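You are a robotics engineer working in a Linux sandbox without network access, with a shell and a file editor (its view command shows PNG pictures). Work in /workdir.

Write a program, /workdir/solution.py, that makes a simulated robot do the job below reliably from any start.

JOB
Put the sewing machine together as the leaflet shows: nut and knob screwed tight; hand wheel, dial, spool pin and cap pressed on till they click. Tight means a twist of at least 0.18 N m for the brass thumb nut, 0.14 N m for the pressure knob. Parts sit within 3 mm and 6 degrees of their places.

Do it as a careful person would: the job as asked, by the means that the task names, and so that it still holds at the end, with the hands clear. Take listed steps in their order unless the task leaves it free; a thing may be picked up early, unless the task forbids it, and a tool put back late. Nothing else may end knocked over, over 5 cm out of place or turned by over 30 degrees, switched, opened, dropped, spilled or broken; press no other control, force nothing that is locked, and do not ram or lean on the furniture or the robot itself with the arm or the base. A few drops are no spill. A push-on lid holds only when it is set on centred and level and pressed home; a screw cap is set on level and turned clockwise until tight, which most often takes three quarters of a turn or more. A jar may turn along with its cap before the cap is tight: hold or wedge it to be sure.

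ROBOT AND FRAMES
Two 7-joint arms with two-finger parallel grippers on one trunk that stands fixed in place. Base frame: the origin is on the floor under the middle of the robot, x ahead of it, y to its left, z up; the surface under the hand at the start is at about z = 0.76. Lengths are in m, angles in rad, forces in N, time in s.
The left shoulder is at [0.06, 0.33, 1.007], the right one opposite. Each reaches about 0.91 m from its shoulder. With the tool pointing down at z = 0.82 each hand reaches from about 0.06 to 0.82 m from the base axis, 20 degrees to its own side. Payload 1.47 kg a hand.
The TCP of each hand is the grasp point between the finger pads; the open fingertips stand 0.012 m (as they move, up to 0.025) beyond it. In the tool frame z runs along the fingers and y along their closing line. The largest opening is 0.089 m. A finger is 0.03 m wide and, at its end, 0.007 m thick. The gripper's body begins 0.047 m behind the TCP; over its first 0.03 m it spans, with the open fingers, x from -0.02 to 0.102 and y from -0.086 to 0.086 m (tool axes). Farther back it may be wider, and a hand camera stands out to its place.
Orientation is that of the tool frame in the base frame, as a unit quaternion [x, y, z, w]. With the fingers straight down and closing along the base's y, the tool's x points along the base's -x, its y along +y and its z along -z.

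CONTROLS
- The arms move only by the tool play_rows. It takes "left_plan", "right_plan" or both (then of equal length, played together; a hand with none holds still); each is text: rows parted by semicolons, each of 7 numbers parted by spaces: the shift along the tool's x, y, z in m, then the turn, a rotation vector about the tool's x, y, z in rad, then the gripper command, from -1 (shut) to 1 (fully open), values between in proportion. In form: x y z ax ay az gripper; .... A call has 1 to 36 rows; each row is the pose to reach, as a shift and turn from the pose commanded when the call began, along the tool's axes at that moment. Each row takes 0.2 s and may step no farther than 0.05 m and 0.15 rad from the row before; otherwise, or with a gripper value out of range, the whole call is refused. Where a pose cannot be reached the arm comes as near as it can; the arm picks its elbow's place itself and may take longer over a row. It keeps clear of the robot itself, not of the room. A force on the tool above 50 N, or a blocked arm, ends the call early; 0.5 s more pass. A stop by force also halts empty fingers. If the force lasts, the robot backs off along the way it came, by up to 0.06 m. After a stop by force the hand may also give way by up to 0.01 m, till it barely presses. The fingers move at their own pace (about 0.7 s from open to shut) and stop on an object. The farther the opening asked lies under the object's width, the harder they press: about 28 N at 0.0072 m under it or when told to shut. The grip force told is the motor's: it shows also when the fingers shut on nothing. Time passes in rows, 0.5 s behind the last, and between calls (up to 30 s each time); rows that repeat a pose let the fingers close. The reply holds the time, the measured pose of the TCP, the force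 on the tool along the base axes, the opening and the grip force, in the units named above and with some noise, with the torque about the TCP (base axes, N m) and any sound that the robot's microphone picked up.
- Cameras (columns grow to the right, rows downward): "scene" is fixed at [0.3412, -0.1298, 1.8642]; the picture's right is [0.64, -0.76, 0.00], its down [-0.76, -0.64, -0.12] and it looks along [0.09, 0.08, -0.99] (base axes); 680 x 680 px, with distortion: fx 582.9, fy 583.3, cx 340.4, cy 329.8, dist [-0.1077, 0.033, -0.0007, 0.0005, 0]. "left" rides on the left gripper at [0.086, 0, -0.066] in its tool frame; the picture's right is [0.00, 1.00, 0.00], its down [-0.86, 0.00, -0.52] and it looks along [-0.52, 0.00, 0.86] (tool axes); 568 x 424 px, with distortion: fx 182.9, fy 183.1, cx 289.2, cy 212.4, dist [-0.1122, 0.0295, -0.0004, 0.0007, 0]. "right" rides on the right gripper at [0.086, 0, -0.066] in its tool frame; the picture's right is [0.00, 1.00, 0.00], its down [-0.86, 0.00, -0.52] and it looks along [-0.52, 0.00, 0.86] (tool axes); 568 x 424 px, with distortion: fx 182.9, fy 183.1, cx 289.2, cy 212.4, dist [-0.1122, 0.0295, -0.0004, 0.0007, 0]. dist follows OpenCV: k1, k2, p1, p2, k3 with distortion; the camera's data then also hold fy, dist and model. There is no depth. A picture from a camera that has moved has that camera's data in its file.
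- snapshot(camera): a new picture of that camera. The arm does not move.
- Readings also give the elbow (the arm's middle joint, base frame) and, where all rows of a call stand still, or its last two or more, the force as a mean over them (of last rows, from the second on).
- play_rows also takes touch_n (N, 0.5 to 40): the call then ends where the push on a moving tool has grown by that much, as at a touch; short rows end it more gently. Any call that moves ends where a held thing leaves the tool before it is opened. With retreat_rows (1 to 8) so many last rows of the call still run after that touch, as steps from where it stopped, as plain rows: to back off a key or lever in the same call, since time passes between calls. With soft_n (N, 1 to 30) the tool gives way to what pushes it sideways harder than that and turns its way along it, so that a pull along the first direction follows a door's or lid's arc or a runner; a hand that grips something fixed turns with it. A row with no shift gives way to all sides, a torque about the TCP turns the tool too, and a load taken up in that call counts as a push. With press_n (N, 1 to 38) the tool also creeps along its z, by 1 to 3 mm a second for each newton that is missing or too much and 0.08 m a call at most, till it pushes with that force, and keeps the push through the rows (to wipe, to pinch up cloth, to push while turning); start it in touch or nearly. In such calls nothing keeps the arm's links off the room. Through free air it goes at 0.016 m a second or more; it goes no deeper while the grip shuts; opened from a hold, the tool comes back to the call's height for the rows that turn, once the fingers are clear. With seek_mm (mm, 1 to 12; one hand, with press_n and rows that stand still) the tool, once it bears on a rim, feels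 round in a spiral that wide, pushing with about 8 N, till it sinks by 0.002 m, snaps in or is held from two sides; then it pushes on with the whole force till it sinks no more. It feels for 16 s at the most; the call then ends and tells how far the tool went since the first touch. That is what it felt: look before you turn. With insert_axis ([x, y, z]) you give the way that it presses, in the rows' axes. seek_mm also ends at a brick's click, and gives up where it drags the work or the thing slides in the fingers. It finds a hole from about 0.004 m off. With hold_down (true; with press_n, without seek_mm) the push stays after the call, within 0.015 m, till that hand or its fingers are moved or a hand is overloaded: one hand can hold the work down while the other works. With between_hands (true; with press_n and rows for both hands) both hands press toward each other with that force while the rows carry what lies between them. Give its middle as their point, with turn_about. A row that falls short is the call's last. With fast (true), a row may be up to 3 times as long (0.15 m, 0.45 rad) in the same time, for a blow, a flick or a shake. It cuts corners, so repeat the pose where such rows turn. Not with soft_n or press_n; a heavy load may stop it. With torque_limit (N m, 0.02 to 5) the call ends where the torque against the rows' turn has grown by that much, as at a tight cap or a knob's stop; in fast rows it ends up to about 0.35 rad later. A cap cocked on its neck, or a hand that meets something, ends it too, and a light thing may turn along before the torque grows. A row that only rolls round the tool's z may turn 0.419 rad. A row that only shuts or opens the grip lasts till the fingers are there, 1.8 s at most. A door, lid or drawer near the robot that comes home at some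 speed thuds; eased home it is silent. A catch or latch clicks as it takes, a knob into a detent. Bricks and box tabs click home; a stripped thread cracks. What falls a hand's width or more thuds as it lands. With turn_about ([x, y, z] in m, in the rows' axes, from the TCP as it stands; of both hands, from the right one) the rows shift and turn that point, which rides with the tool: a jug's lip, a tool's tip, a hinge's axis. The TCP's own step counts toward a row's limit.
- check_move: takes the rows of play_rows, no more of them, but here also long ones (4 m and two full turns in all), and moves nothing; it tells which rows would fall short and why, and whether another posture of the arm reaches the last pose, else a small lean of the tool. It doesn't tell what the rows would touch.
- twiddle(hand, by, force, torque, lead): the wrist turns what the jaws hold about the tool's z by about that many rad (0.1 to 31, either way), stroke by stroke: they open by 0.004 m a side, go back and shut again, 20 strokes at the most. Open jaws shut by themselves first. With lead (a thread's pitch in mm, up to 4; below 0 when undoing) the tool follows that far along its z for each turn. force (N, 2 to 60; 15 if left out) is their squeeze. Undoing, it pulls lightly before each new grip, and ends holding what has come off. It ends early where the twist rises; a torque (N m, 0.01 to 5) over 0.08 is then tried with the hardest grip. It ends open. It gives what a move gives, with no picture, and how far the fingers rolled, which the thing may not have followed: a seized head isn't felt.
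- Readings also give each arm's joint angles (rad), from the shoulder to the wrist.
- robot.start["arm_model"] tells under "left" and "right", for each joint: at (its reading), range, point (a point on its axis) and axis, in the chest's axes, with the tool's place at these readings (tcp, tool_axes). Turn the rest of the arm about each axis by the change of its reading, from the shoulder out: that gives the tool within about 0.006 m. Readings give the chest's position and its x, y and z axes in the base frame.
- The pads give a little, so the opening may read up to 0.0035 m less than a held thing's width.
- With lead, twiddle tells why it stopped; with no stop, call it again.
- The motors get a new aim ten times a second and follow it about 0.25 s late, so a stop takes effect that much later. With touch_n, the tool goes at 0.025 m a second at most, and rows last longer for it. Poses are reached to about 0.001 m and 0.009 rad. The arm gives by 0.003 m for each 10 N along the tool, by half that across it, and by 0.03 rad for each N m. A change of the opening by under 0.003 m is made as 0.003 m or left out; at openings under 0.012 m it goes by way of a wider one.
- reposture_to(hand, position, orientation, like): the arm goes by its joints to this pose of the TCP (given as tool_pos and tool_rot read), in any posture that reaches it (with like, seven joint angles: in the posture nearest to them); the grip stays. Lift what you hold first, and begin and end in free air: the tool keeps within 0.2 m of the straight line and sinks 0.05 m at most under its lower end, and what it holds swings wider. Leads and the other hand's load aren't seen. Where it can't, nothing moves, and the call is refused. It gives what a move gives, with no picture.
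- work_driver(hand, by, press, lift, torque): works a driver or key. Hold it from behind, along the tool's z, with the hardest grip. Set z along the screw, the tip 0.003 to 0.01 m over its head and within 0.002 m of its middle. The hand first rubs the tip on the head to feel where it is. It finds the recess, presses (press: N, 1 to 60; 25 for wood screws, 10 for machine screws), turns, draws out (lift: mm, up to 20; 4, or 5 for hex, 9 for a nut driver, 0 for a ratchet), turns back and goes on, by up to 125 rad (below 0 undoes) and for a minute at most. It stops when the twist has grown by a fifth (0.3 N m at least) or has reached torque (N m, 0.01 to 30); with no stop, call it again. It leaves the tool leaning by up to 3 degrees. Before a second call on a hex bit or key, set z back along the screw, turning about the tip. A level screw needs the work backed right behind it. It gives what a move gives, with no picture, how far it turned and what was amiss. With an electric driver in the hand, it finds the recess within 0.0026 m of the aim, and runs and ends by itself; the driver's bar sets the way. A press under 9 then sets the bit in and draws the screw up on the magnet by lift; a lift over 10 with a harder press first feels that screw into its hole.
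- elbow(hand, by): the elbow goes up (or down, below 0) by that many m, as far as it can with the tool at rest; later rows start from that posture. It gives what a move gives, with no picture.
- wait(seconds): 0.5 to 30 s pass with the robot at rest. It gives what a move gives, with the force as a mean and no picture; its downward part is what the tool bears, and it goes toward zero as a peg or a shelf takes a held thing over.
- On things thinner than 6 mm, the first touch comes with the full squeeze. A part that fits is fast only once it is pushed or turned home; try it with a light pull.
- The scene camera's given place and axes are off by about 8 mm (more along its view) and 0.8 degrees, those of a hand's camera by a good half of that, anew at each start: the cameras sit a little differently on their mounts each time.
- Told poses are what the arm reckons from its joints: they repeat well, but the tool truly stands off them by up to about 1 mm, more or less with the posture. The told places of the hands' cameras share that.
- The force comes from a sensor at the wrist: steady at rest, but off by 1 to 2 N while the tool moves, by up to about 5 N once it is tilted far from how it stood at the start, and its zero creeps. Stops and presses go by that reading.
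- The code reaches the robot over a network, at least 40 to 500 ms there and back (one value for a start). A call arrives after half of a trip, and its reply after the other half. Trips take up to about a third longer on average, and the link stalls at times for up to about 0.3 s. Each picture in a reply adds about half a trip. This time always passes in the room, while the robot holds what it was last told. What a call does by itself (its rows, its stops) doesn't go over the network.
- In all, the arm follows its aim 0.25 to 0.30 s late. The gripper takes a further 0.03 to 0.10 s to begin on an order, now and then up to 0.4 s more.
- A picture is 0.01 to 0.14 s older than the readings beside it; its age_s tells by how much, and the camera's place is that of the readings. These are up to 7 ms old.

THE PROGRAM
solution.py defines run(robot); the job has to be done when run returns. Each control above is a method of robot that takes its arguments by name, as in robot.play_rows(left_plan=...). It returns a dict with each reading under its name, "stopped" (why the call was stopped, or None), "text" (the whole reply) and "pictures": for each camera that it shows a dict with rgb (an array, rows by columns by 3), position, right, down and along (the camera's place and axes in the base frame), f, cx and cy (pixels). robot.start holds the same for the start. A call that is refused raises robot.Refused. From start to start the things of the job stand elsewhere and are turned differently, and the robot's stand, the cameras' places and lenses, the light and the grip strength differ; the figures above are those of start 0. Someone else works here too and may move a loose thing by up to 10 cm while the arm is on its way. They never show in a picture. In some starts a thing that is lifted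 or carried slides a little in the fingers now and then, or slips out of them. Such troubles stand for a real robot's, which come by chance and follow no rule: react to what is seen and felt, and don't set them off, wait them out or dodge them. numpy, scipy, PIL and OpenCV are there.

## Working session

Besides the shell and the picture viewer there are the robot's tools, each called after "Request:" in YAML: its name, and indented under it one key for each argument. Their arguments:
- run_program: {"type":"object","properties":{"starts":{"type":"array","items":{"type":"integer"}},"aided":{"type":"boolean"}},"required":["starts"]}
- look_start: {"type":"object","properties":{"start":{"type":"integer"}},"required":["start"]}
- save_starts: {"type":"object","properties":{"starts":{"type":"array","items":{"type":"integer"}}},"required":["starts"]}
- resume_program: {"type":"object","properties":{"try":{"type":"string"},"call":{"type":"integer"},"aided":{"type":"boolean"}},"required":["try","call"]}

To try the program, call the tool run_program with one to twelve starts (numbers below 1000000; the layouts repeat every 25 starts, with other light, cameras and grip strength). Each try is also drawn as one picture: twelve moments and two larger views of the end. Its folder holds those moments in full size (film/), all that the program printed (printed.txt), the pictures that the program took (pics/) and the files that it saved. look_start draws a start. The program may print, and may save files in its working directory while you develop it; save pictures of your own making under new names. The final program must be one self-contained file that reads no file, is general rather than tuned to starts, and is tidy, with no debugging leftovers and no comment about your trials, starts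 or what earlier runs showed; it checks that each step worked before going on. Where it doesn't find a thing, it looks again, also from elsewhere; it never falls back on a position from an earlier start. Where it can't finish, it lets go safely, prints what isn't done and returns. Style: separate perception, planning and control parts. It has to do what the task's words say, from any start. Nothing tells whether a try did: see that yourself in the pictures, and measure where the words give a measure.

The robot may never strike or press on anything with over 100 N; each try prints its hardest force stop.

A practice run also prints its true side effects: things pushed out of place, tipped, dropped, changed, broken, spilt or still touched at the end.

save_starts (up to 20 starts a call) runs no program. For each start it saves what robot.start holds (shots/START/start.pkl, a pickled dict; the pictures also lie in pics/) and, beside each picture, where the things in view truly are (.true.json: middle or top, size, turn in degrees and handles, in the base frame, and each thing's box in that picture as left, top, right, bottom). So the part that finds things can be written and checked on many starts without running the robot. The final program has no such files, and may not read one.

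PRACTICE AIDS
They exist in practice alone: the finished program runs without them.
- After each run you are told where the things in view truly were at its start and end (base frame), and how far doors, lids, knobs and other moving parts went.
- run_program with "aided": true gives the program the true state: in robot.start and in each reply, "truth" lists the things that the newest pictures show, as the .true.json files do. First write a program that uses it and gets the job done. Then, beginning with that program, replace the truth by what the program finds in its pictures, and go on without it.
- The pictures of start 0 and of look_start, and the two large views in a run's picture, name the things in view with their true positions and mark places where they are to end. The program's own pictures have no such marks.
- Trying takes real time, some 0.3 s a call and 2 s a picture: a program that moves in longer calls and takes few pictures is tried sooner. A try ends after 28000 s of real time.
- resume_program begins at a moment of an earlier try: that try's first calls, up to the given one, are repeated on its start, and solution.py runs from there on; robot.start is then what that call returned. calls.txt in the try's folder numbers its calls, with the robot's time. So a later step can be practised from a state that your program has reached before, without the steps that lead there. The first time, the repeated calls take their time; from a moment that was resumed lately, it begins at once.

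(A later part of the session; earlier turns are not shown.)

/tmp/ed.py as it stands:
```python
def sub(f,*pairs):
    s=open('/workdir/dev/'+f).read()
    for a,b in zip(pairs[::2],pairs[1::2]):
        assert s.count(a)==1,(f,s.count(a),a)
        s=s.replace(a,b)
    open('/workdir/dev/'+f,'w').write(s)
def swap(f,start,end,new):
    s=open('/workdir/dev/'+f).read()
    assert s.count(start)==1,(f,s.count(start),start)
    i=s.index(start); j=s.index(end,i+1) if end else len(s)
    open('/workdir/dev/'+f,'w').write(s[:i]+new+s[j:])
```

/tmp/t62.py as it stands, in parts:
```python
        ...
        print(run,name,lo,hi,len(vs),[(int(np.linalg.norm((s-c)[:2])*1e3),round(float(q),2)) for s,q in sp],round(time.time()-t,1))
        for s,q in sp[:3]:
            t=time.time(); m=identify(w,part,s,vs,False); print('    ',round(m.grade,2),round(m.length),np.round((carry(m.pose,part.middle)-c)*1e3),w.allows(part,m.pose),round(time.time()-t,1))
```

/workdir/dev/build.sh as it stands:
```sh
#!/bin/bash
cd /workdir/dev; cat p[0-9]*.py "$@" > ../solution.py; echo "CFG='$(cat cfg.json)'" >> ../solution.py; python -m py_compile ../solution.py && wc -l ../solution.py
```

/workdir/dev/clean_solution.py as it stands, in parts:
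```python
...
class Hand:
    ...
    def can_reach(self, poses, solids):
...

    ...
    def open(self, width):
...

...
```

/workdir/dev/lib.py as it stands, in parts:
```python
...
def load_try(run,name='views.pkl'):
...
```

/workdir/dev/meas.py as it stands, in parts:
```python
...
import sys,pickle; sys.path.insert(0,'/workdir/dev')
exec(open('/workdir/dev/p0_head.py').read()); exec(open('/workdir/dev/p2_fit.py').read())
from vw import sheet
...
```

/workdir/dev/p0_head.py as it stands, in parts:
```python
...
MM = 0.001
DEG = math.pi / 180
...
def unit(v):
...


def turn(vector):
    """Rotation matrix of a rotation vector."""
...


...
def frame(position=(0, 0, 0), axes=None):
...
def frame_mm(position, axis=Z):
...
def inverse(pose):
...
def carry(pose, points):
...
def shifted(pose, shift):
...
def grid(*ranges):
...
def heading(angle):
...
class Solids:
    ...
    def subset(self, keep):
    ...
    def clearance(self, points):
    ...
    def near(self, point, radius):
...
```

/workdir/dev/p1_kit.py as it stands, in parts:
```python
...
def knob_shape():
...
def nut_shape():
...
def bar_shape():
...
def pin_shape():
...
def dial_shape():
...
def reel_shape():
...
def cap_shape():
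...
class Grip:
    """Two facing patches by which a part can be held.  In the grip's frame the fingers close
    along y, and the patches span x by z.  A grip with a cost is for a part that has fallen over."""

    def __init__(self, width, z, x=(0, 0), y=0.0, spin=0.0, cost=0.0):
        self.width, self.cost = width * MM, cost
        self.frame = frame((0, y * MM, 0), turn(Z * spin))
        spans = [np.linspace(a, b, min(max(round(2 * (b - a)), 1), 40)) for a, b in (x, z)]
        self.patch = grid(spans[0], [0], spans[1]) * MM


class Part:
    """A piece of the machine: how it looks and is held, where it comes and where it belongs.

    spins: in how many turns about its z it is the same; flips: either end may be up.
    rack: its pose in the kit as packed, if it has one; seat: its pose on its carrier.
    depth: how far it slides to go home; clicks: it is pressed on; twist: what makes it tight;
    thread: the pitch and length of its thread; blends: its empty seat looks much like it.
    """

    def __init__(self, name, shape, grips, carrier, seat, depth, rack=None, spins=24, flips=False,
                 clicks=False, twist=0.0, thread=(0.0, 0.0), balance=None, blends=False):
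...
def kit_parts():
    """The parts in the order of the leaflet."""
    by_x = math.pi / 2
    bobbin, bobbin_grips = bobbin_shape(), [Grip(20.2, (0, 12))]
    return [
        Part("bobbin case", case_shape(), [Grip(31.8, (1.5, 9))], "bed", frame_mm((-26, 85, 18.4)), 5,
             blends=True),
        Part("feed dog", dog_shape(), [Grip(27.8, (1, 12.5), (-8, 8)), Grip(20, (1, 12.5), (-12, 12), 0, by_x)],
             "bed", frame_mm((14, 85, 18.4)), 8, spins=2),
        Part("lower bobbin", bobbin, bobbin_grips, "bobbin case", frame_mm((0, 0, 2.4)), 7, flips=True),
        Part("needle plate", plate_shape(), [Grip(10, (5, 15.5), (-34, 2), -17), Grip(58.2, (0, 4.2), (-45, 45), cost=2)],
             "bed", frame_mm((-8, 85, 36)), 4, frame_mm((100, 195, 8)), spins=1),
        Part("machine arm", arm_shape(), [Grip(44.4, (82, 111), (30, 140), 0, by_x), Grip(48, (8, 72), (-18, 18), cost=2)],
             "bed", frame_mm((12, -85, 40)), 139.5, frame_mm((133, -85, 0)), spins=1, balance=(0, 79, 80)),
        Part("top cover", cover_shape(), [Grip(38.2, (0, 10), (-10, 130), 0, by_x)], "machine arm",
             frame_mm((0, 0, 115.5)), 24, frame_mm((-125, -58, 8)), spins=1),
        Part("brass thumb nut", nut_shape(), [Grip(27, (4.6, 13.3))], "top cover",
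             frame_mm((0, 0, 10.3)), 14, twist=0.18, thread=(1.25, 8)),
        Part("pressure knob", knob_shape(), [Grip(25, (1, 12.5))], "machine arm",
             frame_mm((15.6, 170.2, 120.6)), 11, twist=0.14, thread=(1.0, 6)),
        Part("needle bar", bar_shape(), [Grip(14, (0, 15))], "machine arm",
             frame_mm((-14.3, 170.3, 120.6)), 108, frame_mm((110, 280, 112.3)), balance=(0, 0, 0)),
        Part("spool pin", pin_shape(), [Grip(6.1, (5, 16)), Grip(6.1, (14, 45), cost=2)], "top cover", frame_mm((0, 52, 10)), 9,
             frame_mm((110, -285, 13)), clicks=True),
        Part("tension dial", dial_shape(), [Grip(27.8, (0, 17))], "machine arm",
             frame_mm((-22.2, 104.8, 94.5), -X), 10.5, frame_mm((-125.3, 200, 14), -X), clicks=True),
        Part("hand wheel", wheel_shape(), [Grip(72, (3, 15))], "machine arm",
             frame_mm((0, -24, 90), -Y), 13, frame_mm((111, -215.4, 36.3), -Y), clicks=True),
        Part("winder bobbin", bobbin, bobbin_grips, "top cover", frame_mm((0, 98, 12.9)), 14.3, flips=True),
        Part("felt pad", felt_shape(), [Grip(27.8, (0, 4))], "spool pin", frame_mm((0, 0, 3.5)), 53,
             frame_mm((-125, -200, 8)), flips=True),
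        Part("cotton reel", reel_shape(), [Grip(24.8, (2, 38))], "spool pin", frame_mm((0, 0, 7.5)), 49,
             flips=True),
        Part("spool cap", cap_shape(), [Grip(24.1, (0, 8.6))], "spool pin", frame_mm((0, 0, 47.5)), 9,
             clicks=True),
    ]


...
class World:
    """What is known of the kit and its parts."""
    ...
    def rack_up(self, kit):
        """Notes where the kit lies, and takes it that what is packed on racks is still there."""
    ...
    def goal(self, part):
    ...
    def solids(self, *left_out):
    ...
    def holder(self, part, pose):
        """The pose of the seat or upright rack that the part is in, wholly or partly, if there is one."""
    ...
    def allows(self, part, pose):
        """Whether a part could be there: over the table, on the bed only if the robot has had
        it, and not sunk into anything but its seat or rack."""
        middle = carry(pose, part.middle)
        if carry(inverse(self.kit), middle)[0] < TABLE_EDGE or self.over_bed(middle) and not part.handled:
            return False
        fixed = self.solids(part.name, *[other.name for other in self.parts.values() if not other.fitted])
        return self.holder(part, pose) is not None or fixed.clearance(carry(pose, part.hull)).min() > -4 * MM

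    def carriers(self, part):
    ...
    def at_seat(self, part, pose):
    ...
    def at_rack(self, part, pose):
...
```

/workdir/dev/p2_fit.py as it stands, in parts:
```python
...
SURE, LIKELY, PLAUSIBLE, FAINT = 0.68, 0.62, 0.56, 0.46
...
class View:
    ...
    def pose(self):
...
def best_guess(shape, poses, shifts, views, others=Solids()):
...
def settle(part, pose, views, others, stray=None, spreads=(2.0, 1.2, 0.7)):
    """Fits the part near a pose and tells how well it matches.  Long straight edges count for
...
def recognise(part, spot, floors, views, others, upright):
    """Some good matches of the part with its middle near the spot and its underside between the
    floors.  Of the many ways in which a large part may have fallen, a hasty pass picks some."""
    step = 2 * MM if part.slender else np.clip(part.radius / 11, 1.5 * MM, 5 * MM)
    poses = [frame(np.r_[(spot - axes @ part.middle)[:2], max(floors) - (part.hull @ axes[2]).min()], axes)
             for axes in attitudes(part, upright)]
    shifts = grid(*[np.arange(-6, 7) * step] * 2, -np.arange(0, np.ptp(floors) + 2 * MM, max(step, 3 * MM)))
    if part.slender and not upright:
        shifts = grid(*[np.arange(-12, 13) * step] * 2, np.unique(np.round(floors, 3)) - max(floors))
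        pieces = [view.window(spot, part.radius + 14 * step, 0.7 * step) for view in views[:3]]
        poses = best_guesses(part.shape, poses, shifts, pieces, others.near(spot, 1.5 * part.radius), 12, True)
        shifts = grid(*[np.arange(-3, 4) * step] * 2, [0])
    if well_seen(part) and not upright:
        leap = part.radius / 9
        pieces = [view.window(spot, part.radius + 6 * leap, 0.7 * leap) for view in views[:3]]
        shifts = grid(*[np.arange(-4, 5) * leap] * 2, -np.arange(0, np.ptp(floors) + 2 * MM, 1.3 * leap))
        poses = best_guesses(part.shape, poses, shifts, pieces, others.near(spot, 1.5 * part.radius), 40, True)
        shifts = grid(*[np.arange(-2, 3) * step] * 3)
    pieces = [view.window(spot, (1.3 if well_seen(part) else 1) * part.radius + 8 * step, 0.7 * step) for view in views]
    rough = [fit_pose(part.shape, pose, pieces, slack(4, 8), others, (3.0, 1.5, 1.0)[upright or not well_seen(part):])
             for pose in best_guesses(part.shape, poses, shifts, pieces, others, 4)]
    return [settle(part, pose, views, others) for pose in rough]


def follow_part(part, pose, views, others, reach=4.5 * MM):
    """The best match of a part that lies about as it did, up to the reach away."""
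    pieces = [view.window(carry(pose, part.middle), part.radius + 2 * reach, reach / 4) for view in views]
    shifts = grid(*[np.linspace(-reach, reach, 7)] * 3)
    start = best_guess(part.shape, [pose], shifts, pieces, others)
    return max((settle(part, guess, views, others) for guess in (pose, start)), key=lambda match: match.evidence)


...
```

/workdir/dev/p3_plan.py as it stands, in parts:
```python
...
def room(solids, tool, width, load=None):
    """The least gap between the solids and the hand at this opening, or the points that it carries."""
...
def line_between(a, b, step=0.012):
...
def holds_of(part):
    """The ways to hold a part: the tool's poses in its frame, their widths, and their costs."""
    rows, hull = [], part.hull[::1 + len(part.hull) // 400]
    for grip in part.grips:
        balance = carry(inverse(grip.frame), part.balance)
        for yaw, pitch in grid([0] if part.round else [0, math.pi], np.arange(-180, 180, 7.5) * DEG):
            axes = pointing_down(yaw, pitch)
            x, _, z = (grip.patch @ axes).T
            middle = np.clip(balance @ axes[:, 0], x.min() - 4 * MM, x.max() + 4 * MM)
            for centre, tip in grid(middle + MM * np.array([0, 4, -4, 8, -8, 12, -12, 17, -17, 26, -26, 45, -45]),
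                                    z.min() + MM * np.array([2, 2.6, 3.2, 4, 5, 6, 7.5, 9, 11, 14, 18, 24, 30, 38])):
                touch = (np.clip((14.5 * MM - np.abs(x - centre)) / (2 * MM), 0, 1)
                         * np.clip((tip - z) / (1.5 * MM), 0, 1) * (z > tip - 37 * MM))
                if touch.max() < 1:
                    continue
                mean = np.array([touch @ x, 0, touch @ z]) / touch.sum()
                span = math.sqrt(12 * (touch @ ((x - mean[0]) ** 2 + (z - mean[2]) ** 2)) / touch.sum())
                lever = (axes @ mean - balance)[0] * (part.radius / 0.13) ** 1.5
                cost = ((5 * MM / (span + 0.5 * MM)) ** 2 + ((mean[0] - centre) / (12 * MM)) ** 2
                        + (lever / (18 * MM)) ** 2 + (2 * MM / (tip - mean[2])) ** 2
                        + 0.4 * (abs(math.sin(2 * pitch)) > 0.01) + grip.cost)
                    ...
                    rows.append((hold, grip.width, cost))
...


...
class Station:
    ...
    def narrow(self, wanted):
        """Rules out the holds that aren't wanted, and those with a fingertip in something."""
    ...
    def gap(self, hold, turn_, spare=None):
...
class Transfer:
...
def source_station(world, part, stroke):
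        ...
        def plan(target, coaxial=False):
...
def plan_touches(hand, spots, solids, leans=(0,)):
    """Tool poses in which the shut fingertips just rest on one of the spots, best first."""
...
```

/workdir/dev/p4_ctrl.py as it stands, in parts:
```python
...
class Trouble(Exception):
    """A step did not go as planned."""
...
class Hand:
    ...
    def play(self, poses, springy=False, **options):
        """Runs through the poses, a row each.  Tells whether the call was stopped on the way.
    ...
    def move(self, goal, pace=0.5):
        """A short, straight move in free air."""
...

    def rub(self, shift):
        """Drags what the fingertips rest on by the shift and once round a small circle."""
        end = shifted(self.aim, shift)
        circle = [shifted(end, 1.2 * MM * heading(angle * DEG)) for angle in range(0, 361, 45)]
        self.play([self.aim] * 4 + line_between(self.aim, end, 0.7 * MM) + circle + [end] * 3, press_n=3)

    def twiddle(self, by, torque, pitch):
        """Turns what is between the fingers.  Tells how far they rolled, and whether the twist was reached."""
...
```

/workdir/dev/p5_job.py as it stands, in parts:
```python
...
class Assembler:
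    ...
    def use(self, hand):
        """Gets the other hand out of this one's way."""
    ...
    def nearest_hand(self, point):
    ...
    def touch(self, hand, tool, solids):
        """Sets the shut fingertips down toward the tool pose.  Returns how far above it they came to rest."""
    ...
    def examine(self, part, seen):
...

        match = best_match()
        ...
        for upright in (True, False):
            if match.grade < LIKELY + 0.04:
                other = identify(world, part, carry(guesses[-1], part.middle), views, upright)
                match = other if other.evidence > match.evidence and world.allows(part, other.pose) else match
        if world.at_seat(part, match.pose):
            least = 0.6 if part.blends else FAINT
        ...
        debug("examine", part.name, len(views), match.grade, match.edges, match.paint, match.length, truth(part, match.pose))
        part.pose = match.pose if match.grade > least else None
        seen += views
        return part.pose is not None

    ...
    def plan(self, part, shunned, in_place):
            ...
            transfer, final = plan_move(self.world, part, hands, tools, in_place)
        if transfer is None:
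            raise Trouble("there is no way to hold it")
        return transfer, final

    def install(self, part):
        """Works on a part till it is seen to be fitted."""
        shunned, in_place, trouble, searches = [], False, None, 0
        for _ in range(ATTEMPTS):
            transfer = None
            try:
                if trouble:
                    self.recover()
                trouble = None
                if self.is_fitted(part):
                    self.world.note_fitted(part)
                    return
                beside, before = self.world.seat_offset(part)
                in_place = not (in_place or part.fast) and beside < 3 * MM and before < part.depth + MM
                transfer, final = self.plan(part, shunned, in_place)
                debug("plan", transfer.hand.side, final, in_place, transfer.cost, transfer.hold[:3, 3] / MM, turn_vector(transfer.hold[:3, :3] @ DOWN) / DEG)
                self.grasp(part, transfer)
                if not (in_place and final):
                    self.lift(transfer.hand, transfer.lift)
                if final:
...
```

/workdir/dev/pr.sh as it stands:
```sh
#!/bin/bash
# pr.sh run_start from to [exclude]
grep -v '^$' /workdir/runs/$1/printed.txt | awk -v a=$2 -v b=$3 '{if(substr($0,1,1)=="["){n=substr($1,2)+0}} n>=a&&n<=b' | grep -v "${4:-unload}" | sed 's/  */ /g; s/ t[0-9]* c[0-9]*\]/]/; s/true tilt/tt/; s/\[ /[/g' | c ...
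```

```bash
cd /workdir; cat > /tmp/e15.py <<'EOF'
exec(open('/tmp/ed.py').read())
sub('p2_fit.py','''    return [settle(part, pose, views, others) for pose in rough]
''','''    return [slid_along(part, settle(part, pose, views, others), views, others) for pose in rough]


def slid_along(part, match, views, others):
    """A rod that lies fits nearly as well anywhere along its line, and either way round."""
    if not part.slender or abs(match.pose[2, 2]) > 0.7:
        return match
    reverse = match.pose @ frame(part.middle, turn(Y * math.pi)) @ frame(-part.middle)
    shifts = np.outer(np.arange(-0.6, 0.6, 1.5 * MM / part.radius) * part.radius, match.pose[:3, 2])
    slid = settle(part, best_guess(part.shape, [match.pose, reverse], shifts, views, others), views, others)
    return slid if slid.evidence > match.evidence else match
''','''    return max((settle(part, guess, views, others) for guess in (pose, start)), key=lambda match: match.evidence)
''','''    best = max((settle(part, guess, views, others) for guess in (pose, start)), key=lambda match: match.evidence)
    return slid_along(part, best, views, others)
''')
sub('p5_job.py','''        part.pose = match.pose if match.grade > least else None
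''','''        part.pose = match.pose if match.grade > least and world.allows(part, match.pose) else None
''','''                match = other if other.evidence > match.evidence and world.allows(part, other.pose) else match
''','''                match = max(match, other, key=lambda match: (world.allows(part, match.pose), match.evidence))
''','''            if match.grade < LIKELY + 0.04:
''','''            if match.grade < LIKELY + 0.04 or not world.allows(part, match.pose):
''')
EOF
python /tmp/e15.py; export OMP_NUM_THREADS=1; sed -i 's/for s,q in sp\[:3\]/for s,q in sp[:2]/' /tmp/t62.py; python /tmp/t62.py 1 > /tmp/o1 2>&1 & python - <<'EOF'
exec(open('/workdir/dev/lib.py').read())
w=World(); w.rack_up(frame((.5,0,.769)))
for p in w.parts.values():
    fixed=w.solids(*w.parts)
    r=None if p.rack is None else (round(fixed.clearance(carry(w.kit@p.rack,p.hull)).min()*1e3,1), w.allows(p,w.kit@p.rack))
    p.handled=True; g=w.goal(p); fixed=w.solids(p.name,*[o.name for o in w.parts.values() if not o.fitted])
    print(p.name,'rack',r,'seat',round(fixed.clearance(carry(g,p.hull)).min()*1e3,1),w.allows(p,g),round(p.lying/DEG)); p.pose=g; p.fitted=True
EOF
wait; cat /tmp/o1
```

```text
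bobbin case rack None seat -1.8 True 90
feed dog rack None seat -0.4 True 90
lower bobbin rack None seat -3.5 True 90
needle plate rack (np.float64(-0.0), True) seat -0.0 True 100
machine arm rack (np.float64(-0.0), True) seat -4.5 True 90
top cover rack (np.float64(-0.0), True) seat -2.1 True 100
brass thumb nut rack None seat -2.3 True 90
pressure knob rack None seat 0.0 True 90
needle bar rack (np.float64(-9.9), True) seat -15.2 True 87
spool pin rack (np.float64(-4.9), True) seat -4.8 True 97
tension dial rack (np.float64(-1.4), np.True_) seat -9.1 True 90
hand wheel rack (np.float64(-5.0), np.False_) seat -13.0 True 80
winder bobbin rack None seat -0.3 True 90
felt pad rack (np.float64(-0.0), True) seat -0.0 True 90
cotton reel rack None seat -1.7 True 90
spool cap rack None seat -0.0 True 90
030_start241 needle bar 453 459 3 [(16, 0.89), (162, 0.53), (231, 0.37), (115, 0.29), (153, 0.29), (135, 0.26)] 4.4
     0.65 711 [ 0.  1. -1.] True 8.3
     0.6 85 [-118. -138.   32.] True 3.4
030_start241 needle bar 453 480 13 [(11, 0.88), (160, 0.39), (202, 0.31), (342, 0.28), (270, 0.28), (111, 0.27)] 10.8
     0.6 841 [-5. -7. -0.] True 7.7
     0.46 747 [-118. -127.   31.] False 13.1
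030_start241 needle bar 472 480 4 [(249, 0.77), (5, 0.77), (250, 0.66), (268, 0.65), (158, 0.41), (224, 0.32)] 3.5
     0.67 247 [-270.   46.    7.] True 3.5
     0.49 629 [ 5. -3. -4.] True 5.0
030_start248 needle bar 412 420 4 [(11, 0.77), (270, 0.59), (174, 0.46), (472, 0.36), (610, 0.36), (374, 0.35)] 5.1
     0.68 234 [ 2. -4. -2.] True 4.5
     0.16 0 [134. 233.  62.] True 1.7
030_start248 needle bar 437 444 4 [(8, 0.88), (168, 0.54), (101, 0.51), (409, 0.49), (232, 0.46), (548, 0.36)] 6.4
     0.5 182 [3. 1. 0.] True 4.4
     0.42 337 [152.  54.  61.] True 2.2
030_start248 needle bar 470 478 4 [(268, 0.67), (39, 0.52), (222, 0.51), (241, 0.48), (505, 0.38), (415, 0.35)] 3.6
     0.35 251 [ 198. -184.   33.] True 5.5
     0.51 197 [-39.  22.  95.] True 2.6
```

```bash
cd /workdir; cat > /tmp/e16.py <<'EOF'
exec(open('/tmp/ed.py').read())
sub('p1_kit.py','''        return self.holder(part, pose) is not None or fixed.clearance(carry(pose, part.hull)).min() > -4 * MM
''','''        return (self.at_rack(part, pose) or self.at_seat(part, pose) or self.holder(part, pose) is not None
                or fixed.clearance(carry(pose, part.hull)).min() > -5.5 * MM)
''',
'''    along y, and the patches span x by z.  A grip with a cost is for a part that has fallen over."""

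''','''    along y, and the patches span x by z.  A grip with a cost is for a part that has fallen over."""

    PITCHES = np.arange(-180, 180, 7.5) * DEG

''',
'''        self.patch = grid(spans[0], [0], spans[1]) * MM
''','''        self.patch = grid(spans[0], [0], spans[1]) * MM


class EndGrip(Grip):
    """A grip on the faces of a round part, at those heights along its axis, for when it has
    rolled against something."""

    PITCHES = [0.0]

    def __init__(self, faces, z, half_breadth):
        super().__init__(faces[1] - faces[0], z, (-half_breadth, half_breadth), cost=2)
        self.frame = frame(Z * np.mean(faces) * MM, turn(X * math.pi / 2))
''',
'[Grip(20.2, (0, 12))]','[Grip(20.2, (0, 12)), EndGrip((0, 12), (-8, 8), 6)]',
'nut_shape(), [Grip(27, (4.6, 13.3))]','nut_shape(), [Grip(27, (4.6, 13.3)), EndGrip((0, 14), (-7, 7), 6)]',
'knob_shape(), [Grip(25, (1, 12.5))]','knob_shape(), [Grip(25, (1, 12.5)), EndGrip((0, 16.3), (-8, 8), 7)]',
'bar_shape(), [Grip(14, (0, 15))]','bar_shape(), [Grip(14, (0, 15)), Grip(6, (-80, -4), cost=2)]',
'''pin_shape(), [Grip(6.1, (5, 16)), Grip(6.1, (14, 45), cost=2)], "top cover", frame_mm((0, 52, 10)), 9,
             frame_mm((110, -285, 13)), clicks=True),''','''pin_shape(), [Grip(6.1, (5, 16)), Grip(6.1, (14, 45), cost=2), EndGrip((0, 3.5), (3.5, 7), 4)],
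             "top cover", frame_mm((0, 52, 10)), 9, frame_mm((110, -285, 13)), clicks=True),''',
'dial_shape(), [Grip(27.8, (0, 17))]','dial_shape(), [Grip(27.8, (0, 17)), EndGrip((0, 19.3), (4, 11), 6)]',
'''reel_shape(), [Grip(24.8, (2, 38))], "spool pin", frame_mm((0, 0, 7.5)), 49,
             flips=True),''','''reel_shape(), [Grip(24.8, (2, 38)), EndGrip((0, 40), (-9, 9), 7)], "spool pin",
             frame_mm((0, 0, 7.5)), 49, flips=True),''',
'''cap_shape(), [Grip(24.1, (0, 8.6))], "spool pin", frame_mm((0, 0, 47.5)), 9,
             clicks=True),''','''cap_shape(), [Grip(24.1, (0, 8.6)), EndGrip((0, 12), (-8, 8), 6)], "spool pin",
             frame_mm((0, 0, 47.5)), 9, clicks=True),''')
sub('p3_plan.py','grid([0] if part.round else [0, math.pi], np.arange(-180, 180, 7.5) * DEG)','grid([0] if part.round else [0, math.pi], grip.PITCHES)')
open('/workdir/dev/p3_plan.py','a').write('''

def plan_drag(world, part, hand):
    """For a part that can't be held where it lies: the tool pose in which the shut fingertips
    rest on it, and the stroke that draws it most into the open.  None if there is no such pose."""
    hull, solids = carry(part.pose, part.hull), world.solids(part.name).near(part.pose[:3, 3], 0.4)
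    height = hull[:, 2].max()
    top = np.r_[hull[hull[:, 2] > height - 1.5 * MM, :2].mean(0), height]
    walls = solids.subset(solids.poses[:, 2, 3] + solids.halves[:, 2] > carry(part.pose, part.middle)[2])

    def openness(stroke):
        return sum(min(walls.clearance(hull + share * stroke).min(), 0.02) for share in (0.3, 0.6, 1))

    strokes = [length * heading(angle * DEG) for length in (0.015, 0.03) for angle in range(0, 360, 15)]
    for stroke in sorted(strokes, key=openness)[:-7:-2]:
        for tool in plan_touches(hand, [top, top + 5 * MM * unit(stroke)], solids, (0, 15 * DEG))[:40]:
            ends = [tool, shifted(tool, stroke)]
            if all(room(solids, end, 0) > MM for end in ends) and hand.can_reach(ends, solids):
                return tool, stroke
    return None
''')
EOF
python /tmp/e16.py; cat > /tmp/t63.py <<'EOF'
exec(open('/workdir/dev/lib.py').read())
def debug(*a): pass
for run,n,name in [('030_start237',523,'spool pin'),('030_start241',103,'bobbin case')]:
    a,_=load_try(run,f'state_{n}.pkl'); w=a.world; part=w.parts[name]
    t=time.time()
    try: tr,final=a.plan(part,[],False); print(name,final,round(tr.cost,1),tr.width,tr.hold[:3,3]*1e3,(tr.start@tr.hold)[:3,2],time.time()-t)
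    except Trouble as e: print(e,time.time()-t)
    t=time.time(); r=plan_drag(w,part,a.nearest_hand(part.pose[:3,3])); print(carry(part.pose,part.middle),r and (r[0],r[1]*1e3),time.time()-t)
EOF
OMP_NUM_THREADS=1 python /tmp/t63.py
```

```text
there is no way to hold it 6.497523784637451
[ 0.63 -0.11  0.77] (array([[ 0.71,  0.68, -0.18,  0.64],
       [ 0.71, -0.68,  0.18, -0.14],
       [-0.  , -0.26, -0.97,  0.81],
       [ 0.  ,  0.  ,  0.  ,  1.  ]]), array([30.,  0.,  0.])) 1.1186866760253906
there is no way to hold it 4.424502611160278
[0.58 0.17 0.8 ] (array([[ 0.38, -0.92,  0.  ,  0.58],
       [-0.92, -0.38,  0.  ,  0.18],
       [ 0.  ,  0.  , -1.  ,  0.83],
       [ 0.  ,  0.  ,  0.  ,  1.  ]]), array([25.98, 15.  ,  0.  ])) 1.8669495582580566
```

```bash
cd /workdir; cat > /tmp/t64.py <<'EOF'
exec(open('/workdir/dev/lib.py').read())
def debug(*a): pass
for p in kit_parts():
    h,wd,c=holds_of(p); print(p.name,{round(x*1e3,1):(int((wd==x).sum()),round(c[wd==x].min(),1)) for x in np.unique(wd)})
a,_=load_try('030_start237','state_523.pkl'); w=a.world; part=w.parts['spool pin']
print(carry(inverse(w.pose('bed')),part.pose[:3,3])*1e3, part.pose[:3,2]@w.kit[:3,:3])
s=source_station(w,part,Z*.035); h,wd,c=holds_of(part); ok=s.narrow(wd<.004)
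for i in np.flatnonzero(wd<.004):
    print(np.round(h[i][:3,3]*1e3,1),round(c[i],1),[(j,round(s.gap(i,j)*1e3,1)) for j in np.flatnonzero(np.isfinite(s.tip_cost[i]))])
EOF
OMP_NUM_THREADS=1 python /tmp/t64.py | sed 's/np.float64//g; s/np.int64//g' | cut -c1-220
```

```text
bobbin case {(31.8): (4344, (0.4))}
feed dog {(20.0): (10768, (0.0)), (27.8): (10904, (0.1))}
lower bobbin {(12.0): (120, (2.1)), (20.2): (4768, (0.2))}
needle plate {(10.0): (1668, (0.2)), (58.2): (7072, (2.0))}
machine arm {(44.4): (2223, (0.0)), (48.0): (3272, (2.0))}
top cover {(38.2): (4308, (0.0))}
brass thumb nut {(14.0): (120, (2.1)), (27.0): (4565, (0.3))}
pressure knob {(16.3): (122, (2.1)), (25.0): (4580, (0.2))}
needle bar {(6.0): (941, (2.0)), (14.0): (3871, (0.1))}
spool pin {(3.5): (12, (3.6)), (6.1): (3453, (0.3))}
tension dial {(19.3): (51, (2.5)), (27.8): (4585, (0.1))}
hand wheel {(72.0): (4224, (0.2))}
winder bobbin {(12.0): (120, (2.1)), (20.2): (4768, (0.2))}
felt pad {(27.8): (4332, (1.0))}
cotton reel {(24.8): (4928, (0.0)), (40.0): (122, (2.1))}
spool cap {(12.0): (120, (2.1)), (24.1): (4573, (0.3))}
[  74.8  -136.92    8.85] [-0.09  0.99 -0.12]
[  0.  -29.6   1.8] 4.2 []
[  0.  -29.    1.8] 3.6 []
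[ -4.  -29.6   1.8] 4.3 []
[ -4.  -29.    1.8] 3.7 []
[  4.  -29.6   1.8] 4.3 [((20), (-8.1))]
[  4.  -29.    1.8] 3.7 [((20), (-8.0))]
[ -8.  -29.6   1.8] 4.7 [((22), (1.0)), ((23), (-8.5))]
[ -8.  -29.    1.8] 4.0 [((22), (0.5)), ((23), (-8.7))]
[  8.  -29.6   1.8] 4.7 [((13), (-29.6)), ((14), (-29.6)), ((17), (-23.8)), ((18), (-5.4)), ((19), (-7.5))]
[  8.  -29.    1.8] 4.0 [((13), (-29.7)), ((14), (-29.9)), ((15), (-23.3)), ((16), (-23.1)), ((17), (-24.0)), ((18), (-5.3)), ((19), (-7.4))]
[-12.  -29.    1.8] 4.6 [((23), (-4.8))]
[ 12.  -29.    1.8] 4.6 [((13), (-30.1)), ((14), (-30.1)), ((15), (-24.0)), ((16), (-22.8)), ((17), (-24.1)), ((18), (-5.7)), ((19), (-7.7))]
```

```bash
cd /workdir; cat > /tmp/e17.py <<'EOF'
exec(open('/tmp/ed.py').read())
sub('p4_ctrl.py','''    def rub(self, shift):
        """Drags what the fingertips rest on by the shift and once round a small circle."""
        end = shifted(self.aim, shift)
        circle = [shifted(end, 1.2 * MM * heading(angle * DEG)) for angle in range(0, 361, 45)]
        self.play([self.aim] * 4 + line_between(self.aim, end, 0.7 * MM) + circle + [end] * 3, press_n=3)
''','''    def rub(self, shift):
        """Drags what the fingertips rest on by the shift and once round a small circle."""
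        end = shifted(self.aim, shift)
        circle = [shifted(end, 1.2 * MM * heading(angle * DEG)) for angle in range(0, 361, 45)]
        line = line_between(self.aim, end, max(0.7 * MM, np.linalg.norm(shift) / 19))
        self.play([self.aim] * 4 + line + circle + [end] * 3, press_n=3)
''')
sub('p5_job.py','''        if transfer is None:
            raise Trouble("there is no way to hold it")
        return transfer, final
''','''        return transfer, final

    def draw_out(self, part):
        """Drags a part that can't be held where it lies into the open."""
        hand = self.nearest_hand(part.pose[:3, 3])
        self.use(hand)
        tool, stroke = plan_drag(self.world, part, hand)
        if tool is None:
            raise Trouble("there is no way to hold it")
        height = self.touch(hand, tool, self.world.solids(part.name))
        debug("drag", stroke / MM, height / MM, tool[:3, 2])
        if abs(height) < 6 * MM:
            hand.rub(stroke)
            part.pose, part.handled = shifted(part.pose, 0.7 * stroke), True
        hand.move(shifted(hand.aim, Z * 0.04))
''','''                transfer, final = self.plan(part, shunned, in_place)
''','''                transfer, final = self.plan(part, shunned, in_place)
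                if transfer is None:
                    self.draw_out(part)
                    continue
''')
sub('p3_plan.py','''    """For a part that can't be held where it lies: the tool pose in which the shut fingertips
    rest on it, and the stroke that draws it most into the open.  None if there is no such pose."""
''','''    """For a part that lies close to something: the tool pose in which the shut fingertips rest
    on it, and the stroke that draws it most into the open.  Both are None if there is no such way."""
''','''    strokes = [length * heading(angle * DEG) for length in (0.015, 0.03) for angle in range(0, 360, 15)]
''','''    if world.holder(part, part.pose) is not None or walls.clearance(hull).min() > 0.02:
        return None, None
    strokes = [length * heading(angle * DEG) for length in (0.015, 0.03) for angle in range(0, 360, 15)]
''','''                return tool, stroke
    return None
''','''                return tool, stroke
    return None, None
''')
EOF
python /tmp/e17.py; cd dev; echo '{"until":"spool pin","state":"030_start237/state_523.pkl"}' > cfg.json; ./build.sh q_dev.py
```

```text
3035 ../solution.py
```

Request:
resume_program:
  try: "030_start237"
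  call: 523
  aided: true

```text
start 237: the program ran to its end; ended at 1842 s after 100 calls; force stops 0; side effects: none; picture: runs/031_start237/film.png
truly, at the start (base frame, m): feed dog middle [0.377, 0.122, 0.774], turned 41.0 degrees; bobbin case middle [0.389, 0.258, 0.773], turned 6.0 degrees; pink bobbin middle [0.36, 0.075, 0.766], turned 135.0 degrees; pink bobbin middle [0.709, 0.314, 0.775], turned 62.0 degrees; needle plate middle [0.655, 0.195, 0.785], turned -90.0 degrees; machine arm middle [0.688, -0.001, 0.834], turned -90.0 degrees; top cover middle [0.409, -0.067, 0.788], turned -76.0 degrees; needle bar middle [0.665, 0.28, 0.836], turned -90.0 degrees; felt pad middle [0.43, -0.2, 0.779], turned -90.0 degrees; pink cotton reel middle [0.572, -0.314, 0.789], turned 156.0 degrees; brass thumb nut middle [0.591, -0.203, 0.776], turned 110.0 degrees; pressure knob middle [0.475, 0.186, 0.777], turned 100.0 degrees; hand wheel middle [0.666, -0.218, 0.805], turned -180.0 degrees; tension dial middle [0.425, 0.2, 0.783], turned -90.0 degrees; spool pin middle [0.665, -0.285, 0.805], turned -90.0 degrees; spool cap middle [0.493, -0.2, 0.775], turned -90.0 degrees
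truly, at the end (base frame, m): feed dog middle [0.569, 0.085, 0.795], turned 90.0 degrees; bobbin case middle [0.529, 0.085, 0.791], turned 75.0 degrees; pink bobbin middle [0.36, 0.075, 0.766], turned 135.0 degrees; needle plate middle [0.547, 0.085, 0.813], turned -90.0 degrees; machine arm middle [0.568, -0.001, 0.874], turned -90.0 degrees; top cover middle [0.566, -0.026, 0.937], turned -90.0 degrees; needle bar middle [0.553, 0.085, 0.883], turned -91.0 degrees; felt pad middle [0.43, -0.2, 0.779], turned -90.0 degrees; pink cotton reel middle [0.572, -0.314, 0.789], turned 156.0 degrees; brass thumb nut middle [0.567, -0.085, 0.941], turned -35.0 degrees; pressure knob middle [0.583, 0.085, 0.938], turned 23.0 degrees; hand wheel middle [0.666, -0.218, 0.805], turned -180.0 degrees; tension dial middle [0.425, 0.2, 0.783], turned -90.0 degrees; spool pin middle [0.566, -0.034, 0.959], turned -74.0 degrees; spool cap middle [0.493, -0.2, 0.775], turned -90.0 degrees
```

```bash
cd /workdir; dev/pr.sh 031_start237 523 800 "refresh|swing|misplacement|press|unload|  now" 170| head -50; cd dev; echo '{"until":"bobbin case","state":"030_start241/state_103.pkl"}' > cfg.json; ./build.sh q_dev.py
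```

```text
[523] ===== spool pin
[527] examine spool pin 2 0.8 0.75 0.95 548.72 at [626.4 -112.9 774.8] tilt 96.4 ERR [-0.6 0.1 -0.2] tt 97
[527] misplacement spool pin [60.84 -79.52 -183.33] 96.4
[527] misplacement spool pin [60.84 -79.52 -183.33] 96.4
[530] drag [30. 0. 0.] -2.05 [-0.18 0.18 -0.97]
[540] examine spool pin 3 0.82 0.75 0.98 704.16 at [631.5 -112.4 774.9] tilt 96.1 ERR [-0.5 -0.4 -0.1] tt 97
[540] misplacement spool pin [65.94 -79.06 -183.24] 96.1
[540] misplacement spool pin [65.94 -79.06 -183.24] 96.1
[542] drag [30. 0. 0.] -3.83 [0. 0.26 -0.97]
[552] examine spool pin 3 0.82 0.76 0.98 718.77 at [633.1 -112. 774.8] tilt 96.5 ERR [0.1 -0. -0.2] tt 97
[552] misplacement spool pin [67.47 -78.63 -183.33] 96.53
[552] misplacement spool pin [67.47 -78.63 -183.33] 96.53
[552] plan right False False 8.47 [25.9 0. 10.28] [0. 120. 0.]
[556] hover 0.8 171.14 [0.1 0. -0. -0. -0. -0. ] at [633.2 -112. 774.8] tilt 96.5 ERR [0.2 0. -0.2] tt 97
[560] shut 5.9 6.1 [-0.04 -0.09 2.14] [-0.4 -0.6 0.1 -0.2 -0.1 -0. ] 27.3
[561] gripped 0.54 76.38 [0.1 -0.3 0. -0. -0.1 -0.5] at [633. -112.4 775. ] tilt 96.6 ERR [-0. -0.4 -0. ] tt 95
[563] load 5.9 0.62 75.8 [0. 0. -0.4 -0. -2.4 0. ] at [633.2 -112.8 809.6] tilt 99.9 ERR [0.2 -0.8 -0.4] tt 95
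[563] now at [633.2 -112.5 810.2] tilt 96.5 ERR [0.2 -0.5 0.2] tt 95
[566] load 5.9 0.62 78.7 [0.1 -0.1 0.2 0.1 0.3 -0.3] at [464.3 -271.1 802. ] tilt 91.0 ERR [-0.7 0.9 -0. ] tt 88
[566] now at [464.1 -271. 801.9] tilt 90.2 ERR [-0.9 1. -0.1] tt 88
[577] examine spool pin 3 0.83 0.76 1.0 697.11 at [469.6 -270.3 774.9] tilt 97.6 ERR [-0.4 0.7 -0.1] tt 97
[577] misplacement spool pin [-95.98 -236.9 -183.28] 97.58
[577] misplacement spool pin [-95.98 -236.9 -183.28] 97.58
[577] plan right True False 11.49 [25.14 0. 29.03] [0. 60. 0.]
[581] hover 0.8 193.39 [0.3 -0.9 -0. -0. -0. 0. ] at [469.9 -271.2 774.9] tilt 97.6 ERR [-0.1 -0.2 -0.1] tt 97
[585] shut 5.9 6.1 [0.11 0.13 1.23] [0. 0.3 0.4 -0.1 0.1 0.3] 26.8
[586] gripped 0.61 59.49 [0.2 0. 0. -0.4 0.1 -0.8] at [469.8 -271.2 775. ] tilt 97.2 ERR [-0.2 -0.2 0. ] tt 97
[588] load 5.9 0.6 59.79 [0.1 0. 0.1 0.1 0.2 0.1] at [470.7 -272.1 809.6] tilt 96.1 ERR [-0.3 -1.1 -0.4] tt 97
[588] now at [470.7 -272. 810.1] tilt 97.1 ERR [-0.3 -1. 0.1] tt 97
[591] load 5.9 0.67 59.63 [0.4 0. -0.2 -0.2 0.4 -0.3] at [565.6 -32.9 980.2] tilt 1.0 ERR [-0.4 0.1 1.2] tt 0
[591] now at [565.4 -33.2 979.7] tilt 0.4 ERR [-0.6 -0.2 0.7] tt 0
[591] machine machine arm 0.74 1048.7 [0. 0.1 0. -0. 0. 0. ]
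[593] felt True 2.18 [-0.4 -0.3 2.2 0. -0.4 0.1] [0.2 0.5 1.4]
[593] seated [-0.4 -0.3 2.2 0. -0.4 0.1] [0.2 0.5 1.4]
[593] press 0.0 0.0 [0. 0. 0. 0. 0. 0.] [0. 0. 0.] 
[594] press 1.82 -0.0 [0.3 0. 0. 0. 0.3 0.1] [-0.08 0.05 1.82] 
[595] press 3.41 0.1 [0.3 0.1 -0.1 0.2 0.1 0.1] [-0.49 -0.22 3.41] 
[596] press 4.67 0.2 [0.3 0.1 -0.2 0.3 0. 0. ] [-0.98 -0.52 4.67] 
[597] press 5.62 0.3 [0.1 0. -0.3 0.3 -0.2 0. ] [0.29 -0.18 5.62] 
[598] press 7.38 0.3 [0.4 0.2 -0.3 0.3 -0.2 0. ] [-1.5 -0.94 7.38] 
[599] press 8.3 0.5 [0.3 0.2 -0.5 0.4 -0.3 -0.1] [-0.73 -0.79 8.3 ] 
[600] press 9.35 0.5 [0.2 0.1 -0.5 0.5 -0.6 0.1] [-0.68 -0.25 9.35] 
[601] press 10.64 0.8 [0.4 0.3 -0.8 0.6 -0.5 -0. ] [-1.26 -1.19 10.64] 
[602] press 11.26 1.0 [0.2 0.2 -1. 0.6 -0.8 -0. ] [0.26 -0.14 11.26] 
[603] press 11.51 1.0 [0.1 0.1 -1. 0.6 -0.8 -0. ] [0.06 -0.19 11.51] 
[604] press 13.01 1.1 [0.4 0.3 -1.1 0.7 -0.9 0.1] [-1.32 -0.59 13.01] 
[605] press 13.94 1.2 [0.3 0.2 -1.2 0.8 -1. -0.1] [-0.49 -0.45 13.94] 
[606] press 14.41 2.0 [0.3 -0.3 -2. 0.9 -1. -0.1] [-0.44 -1.1 14.41] snap
[607] unload [1.8 1. 7.7 0.6 -0.8 -0. ] [1.2 0.38 10.59] snap
[608] unload [1.5 0.8 5.2 0.5 -0.6 0.1] [1.99 0.98 8. ] snap
3035 ../solution.py
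```

Request:
resume_program:
  try: "030_start241"
  call: 103
  aided: true

```text
start 241: the program ran to its end; ended at 574 s after 113 calls; force stops 0; side effects: none; picture: runs/032_start241/film.png
truly, at the start (base frame, m): feed dog middle [0.411, 0.281, 0.768], turned -23.0 degrees; bobbin case middle [0.491, 0.373, 0.773], turned 29.0 degrees; pink bobbin middle [0.737, 0.523, 0.766], turned 174.0 degrees; pink bobbin middle [0.427, 0.385, 0.771], turned -127.0 degrees; needle plate middle [0.705, 0.295, 0.785], turned -90.0 degrees; machine arm middle [0.739, 0.099, 0.834], turned -90.0 degrees; top cover middle [0.463, 0.09, 0.79], turned -100.0 degrees; needle bar middle [0.715, 0.38, 0.836], turned -90.0 degrees; felt pad middle [0.48, -0.1, 0.779], turned -90.0 degrees; pink cotton reel middle [0.487, -0.202, 0.789], turned 89.0 degrees; brass thumb nut middle [0.531, -0.101, 0.776], turned 16.0 degrees; pressure knob middle [0.695, 0.429, 0.777], turned -149.0 degrees; hand wheel middle [0.716, -0.118, 0.805], turned -180.0 degrees; tension dial middle [0.475, 0.3, 0.783], turned -90.0 degrees; spool pin middle [0.715, -0.185, 0.805], turned -90.0 degrees; spool cap middle [0.428, -0.033, 0.772], turned 88.0 degrees
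truly, at the end (base frame, m): feed dog middle [0.411, 0.281, 0.768], turned -23.0 degrees; bobbin case middle [0.577, 0.19, 0.791], turned 0.0 degrees; pink bobbin middle [0.737, 0.523, 0.766], turned 174.0 degrees; pink bobbin middle [0.427, 0.385, 0.771], turned -127.0 degrees; needle plate middle [0.705, 0.295, 0.785], turned -90.0 degrees; machine arm middle [0.739, 0.099, 0.834], turned -90.0 degrees; top cover middle [0.463, 0.09, 0.79], turned -100.0 degrees; needle bar middle [0.715, 0.38, 0.836], turned -90.0 degrees; felt pad middle [0.48, -0.1, 0.779], turned -90.0 degrees; pink cotton reel middle [0.487, -0.202, 0.789], turned 89.0 degrees; brass thumb nut middle [0.531, -0.101, 0.776], turned 16.0 degrees; pressure knob middle [0.695, 0.429, 0.777], turned -149.0 degrees; hand wheel middle [0.716, -0.118, 0.805], turned -180.0 degrees; tension dial middle [0.475, 0.3, 0.783], turned -91.0 degrees; spool pin middle [0.715, -0.185, 0.805], turned -90.0 degrees; spool cap middle [0.428, -0.033, 0.772], turned 88.0 degrees
```

```bash
cd /workdir; dev/pr.sh 032_start241 103 800 "refresh|swing|misplacement|press|unload|  now" 170| head -70
```

```text
[103] ===== bobbin case
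[107] refresh bed 0.84 2229.59 [-0.1 -0.2 0. -0. 0. 0. ] False
[110] examine bobbin case 3 0.65 0.55 0.97 503.28 at [575.6 171.2 797. ] tilt 159.3 ERR [0.6 0.2 0. ] tt 160
[110] misplacement bobbin case [-3.99 -13.68 5.17] 159.27
[110] misplacement bobbin case [-3.99 -13.68 5.17] 159.27
[113] drag [25.98 15. 0. ] -5.54 [0. 0. -1.]
[119] refresh bed 0.89 1885.97 [-0.2 0.3 0. 0. -0. -0.1] False
[121] examine bobbin case 3 0.71 0.61 0.92 604.87 at [592.4 179.7 797.3] tilt 180.0 ERR [0.4 0.7 1.3] tt 180
[121] misplacement bobbin case [12.95 -5.52 5.4 ] 179.96
[121] misplacement bobbin case [12.95 -5.52 5.4 ] 179.96
[121] plan left False False 10.1 [-14.4 0. -17.66] [-0. -120. -0.]
[125] elbow 0.04 [-0.4 0.8 0.34 1.54 0.72 1.38 -2.3 ] [0.1 -0.2 0.4 -0. -0. 0.1] None 367.8
[126] hover 0.55 163.08 [-0.3 0.1 -0. 0. 0. -0. ] at [592.1 179.8 797.3] tilt 180.0 ERR [0.1 0.8 1.3] tt 180
[130] shut 31.3 31.8 [0.99 0.19 0.33] [-0.5 0.1 0. -0.2 -0. -0.2] 28.2
[131] gripped 0.56 165.97 [-0.1 -0.4 -0. -0. -0. -0. ] at [591.5 179.5 797.3] tilt 180.0 ERR [-0.5 0.5 0.3] tt 180
[133] load 31.3 0.68 160.09 [1.6 -0.2 -0.8 0.1 0.5 0.2] at [591.6 179.3 833.2] tilt 179.5 ERR [0.6 0.3 1.2] tt 180
[133] now at [591.5 179.9 832.4] tilt 180.0 ERR [0.5 0.9 0.4] tt 180
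[134] TROUBLE bobbin case it slipped out of the fingers
[135] == checkpoint recovered
[142] examine bobbin case 3 0.12 0.08 0.18 555.75 at [534.9 283.4 784.4] tilt 90.0 ERR [24.9 12.4 11.4] tt 180
[142] search None [0.79 0.37 0.29]
[146] examine bobbin case 2 0.78 0.7 0.94 393.54 at [510.3 271.6 773.5] tilt 180.0 ERR [0.3 0.6 0.5] tt 180
[146] misplacement bobbin case [-69.11 86.38 -18.35] 179.96
[146] misplacement bobbin case [-69.11 86.38 -18.35] 179.96
[146] plan left False False 10.55 [-14.4 0. -17.66] [-0. -120. -0.]
[149] hover 0.77 160.98 [-0.2 -0.1 0. -0. -0. -0. ] at [510.2 271.5 773.6] tilt 180.0 ERR [0.2 0.5 0.6] tt 180
[153] shut 30.8 31.8 [1.34 0.14 -0.08] [0.2 0. -0.1 0. 0.1 0.1] 27.9
[154] gripped 0.61 160.32 [0.1 -0.3 0. -0. 0. -0. ] at [510.3 271.1 773.6] tilt 180.0 ERR [0.3 0.1 -0.4] tt 180
[156] load 30.8 0.78 155.74 [-0.3 0. 0.2 0. -0.2 0. ] at [510. 271.5 808.7] tilt 178.8 ERR [0. -0.5 -0.3] tt 180
[156] now at [510.1 271.7 808.6] tilt 180.0 ERR [0.1 -0.3 -0.4] tt 180
[159] load 30.8 0.59 150.06 [-0.5 0. -0.9 0. -0.1 0. ] at [536.2 360.9 810.1] tilt 91.1 ERR [3.2 1.9 1.1] tt 89
[159] now at [535.8 360.6 810.2] tilt 89.7 ERR [2.8 1.6 1.2] tt 89
[170] examine bobbin case 3 0.66 0.64 0.71 635.75 at [532.9 358.9 784.7] tilt 90.0 ERR [0.9 0.9 0.7] tt 90
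[170] misplacement bobbin case [-46.57 173.69 -7.18] 90.02
[170] misplacement bobbin case [-46.57 173.69 -7.18] 90.02
[170] plan left False False 6.08 [18.04 0. 17.62] [0. 75. 0.]
[173] hover 0.74 231.6 [0.1 -0.2 -0. 0. -0. 0. ] at [533. 358.7 784.7] tilt 90.0 ERR [1. 0.7 0.7] tt 90
[177] shut 30.8 31.8 [-0.29 0.37 0.51] [-0. -0.3 0.1 0.1 -0.3 -0.2] 27.9
[178] gripped 0.69 248.75 [-0.1 -0.3 -0. 0. -0. 0. ] at [533. 358.2 784.6] tilt 90.0 ERR [0. 0.2 0.6] tt 90
[180] load 30.8 0.75 248.73 [-0. 0. -0. 0. 0.8 0.1] at [533. 359. 819.4] tilt 89.6 ERR [0. 1. 0.4] tt 90
[180] now at [532.9 359.1 819.4] tilt 90.0 ERR [-0.1 1.1 0.4] tt 90
[183] load 30.8 0.74 247.86 [-0.4 0. 0.3 0. 1. 0.1] at [535.9 360.1 803.3] tilt 23.1 ERR [0.9 0.1 -0.7] tt 24
[183] now at [535.8 360. 803.8] tilt 23.6 ERR [0.8 0. -0.2] tt 24
[193] examine bobbin case 3 0.83 0.83 0.87 788.74 at [529.7 360.6 773.4] tilt 0.0 ERR [0.7 0.6 0.4] tt 0
[193] misplacement bobbin case [-49.74 175.45 -18.46] 0.04
[193] misplacement bobbin case [-49.74 175.45 -18.46] 0.04
[193] plan left True False 6.14 [-0.01 0. 29.65] [0. 0. 0.]
[196] hover 0.79 227.83 [-0.4 0.1 -0. 0. 0. -0. ] at [529.3 360.8 773.4] tilt 0.0 ERR [0.3 0.8 0.4] tt 0
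[200] shut 32.1 31.8 [-0.2 0.17 0.16] [-0.3 0.6 -0.4 0.1 0.2 -0.2] 27.5
[201] gripped 0.68 244.05 [-0. 0.1 -0. 0. -0. -0. ] at [529.2 360.8 773.4] tilt 0.0 ERR [0.2 0.8 -0.6] tt 0
[203] load 32.1 0.7 239.98 [-0.1 -0. 0. -0.1 1.5 0. ] at [529.3 360. 808.8] tilt 1.2 ERR [0.3 -0. -0.2] tt 0
[203] now at [529.3 360.3 809.1] tilt 0.1 ERR [0.3 0.3 0.1] tt 0
[205] load 32.1 0.79 243.86 [-0.2 -0. 0. 0.2 0.9 -0. ] at [578.8 184.9 808.3] tilt 0.6 ERR [-0.2 0.9 -0.7] tt 0
[205] now at [579.2 185. 808.6] tilt 0.0 ERR [0.2 1. -0.4] tt 0
[205] machine bed 0.89 949.34 [-0.1 0.2 -0. -0. 0. 0. ]
[207] felt True -0.07 [0.8 0.3 -0.1 0.1 0.1 0.1] [-0.2 0. 0.9]
[207] seated [0.8 0.3 -0.1 0.1 0.1 0.1] [-0.2 0. 0.9]
[213] pat bobbin case -0.48 [-0. -0. -0.]
[214] == checkpoint bobbin case
[215] == checkpoint recovered
 
```

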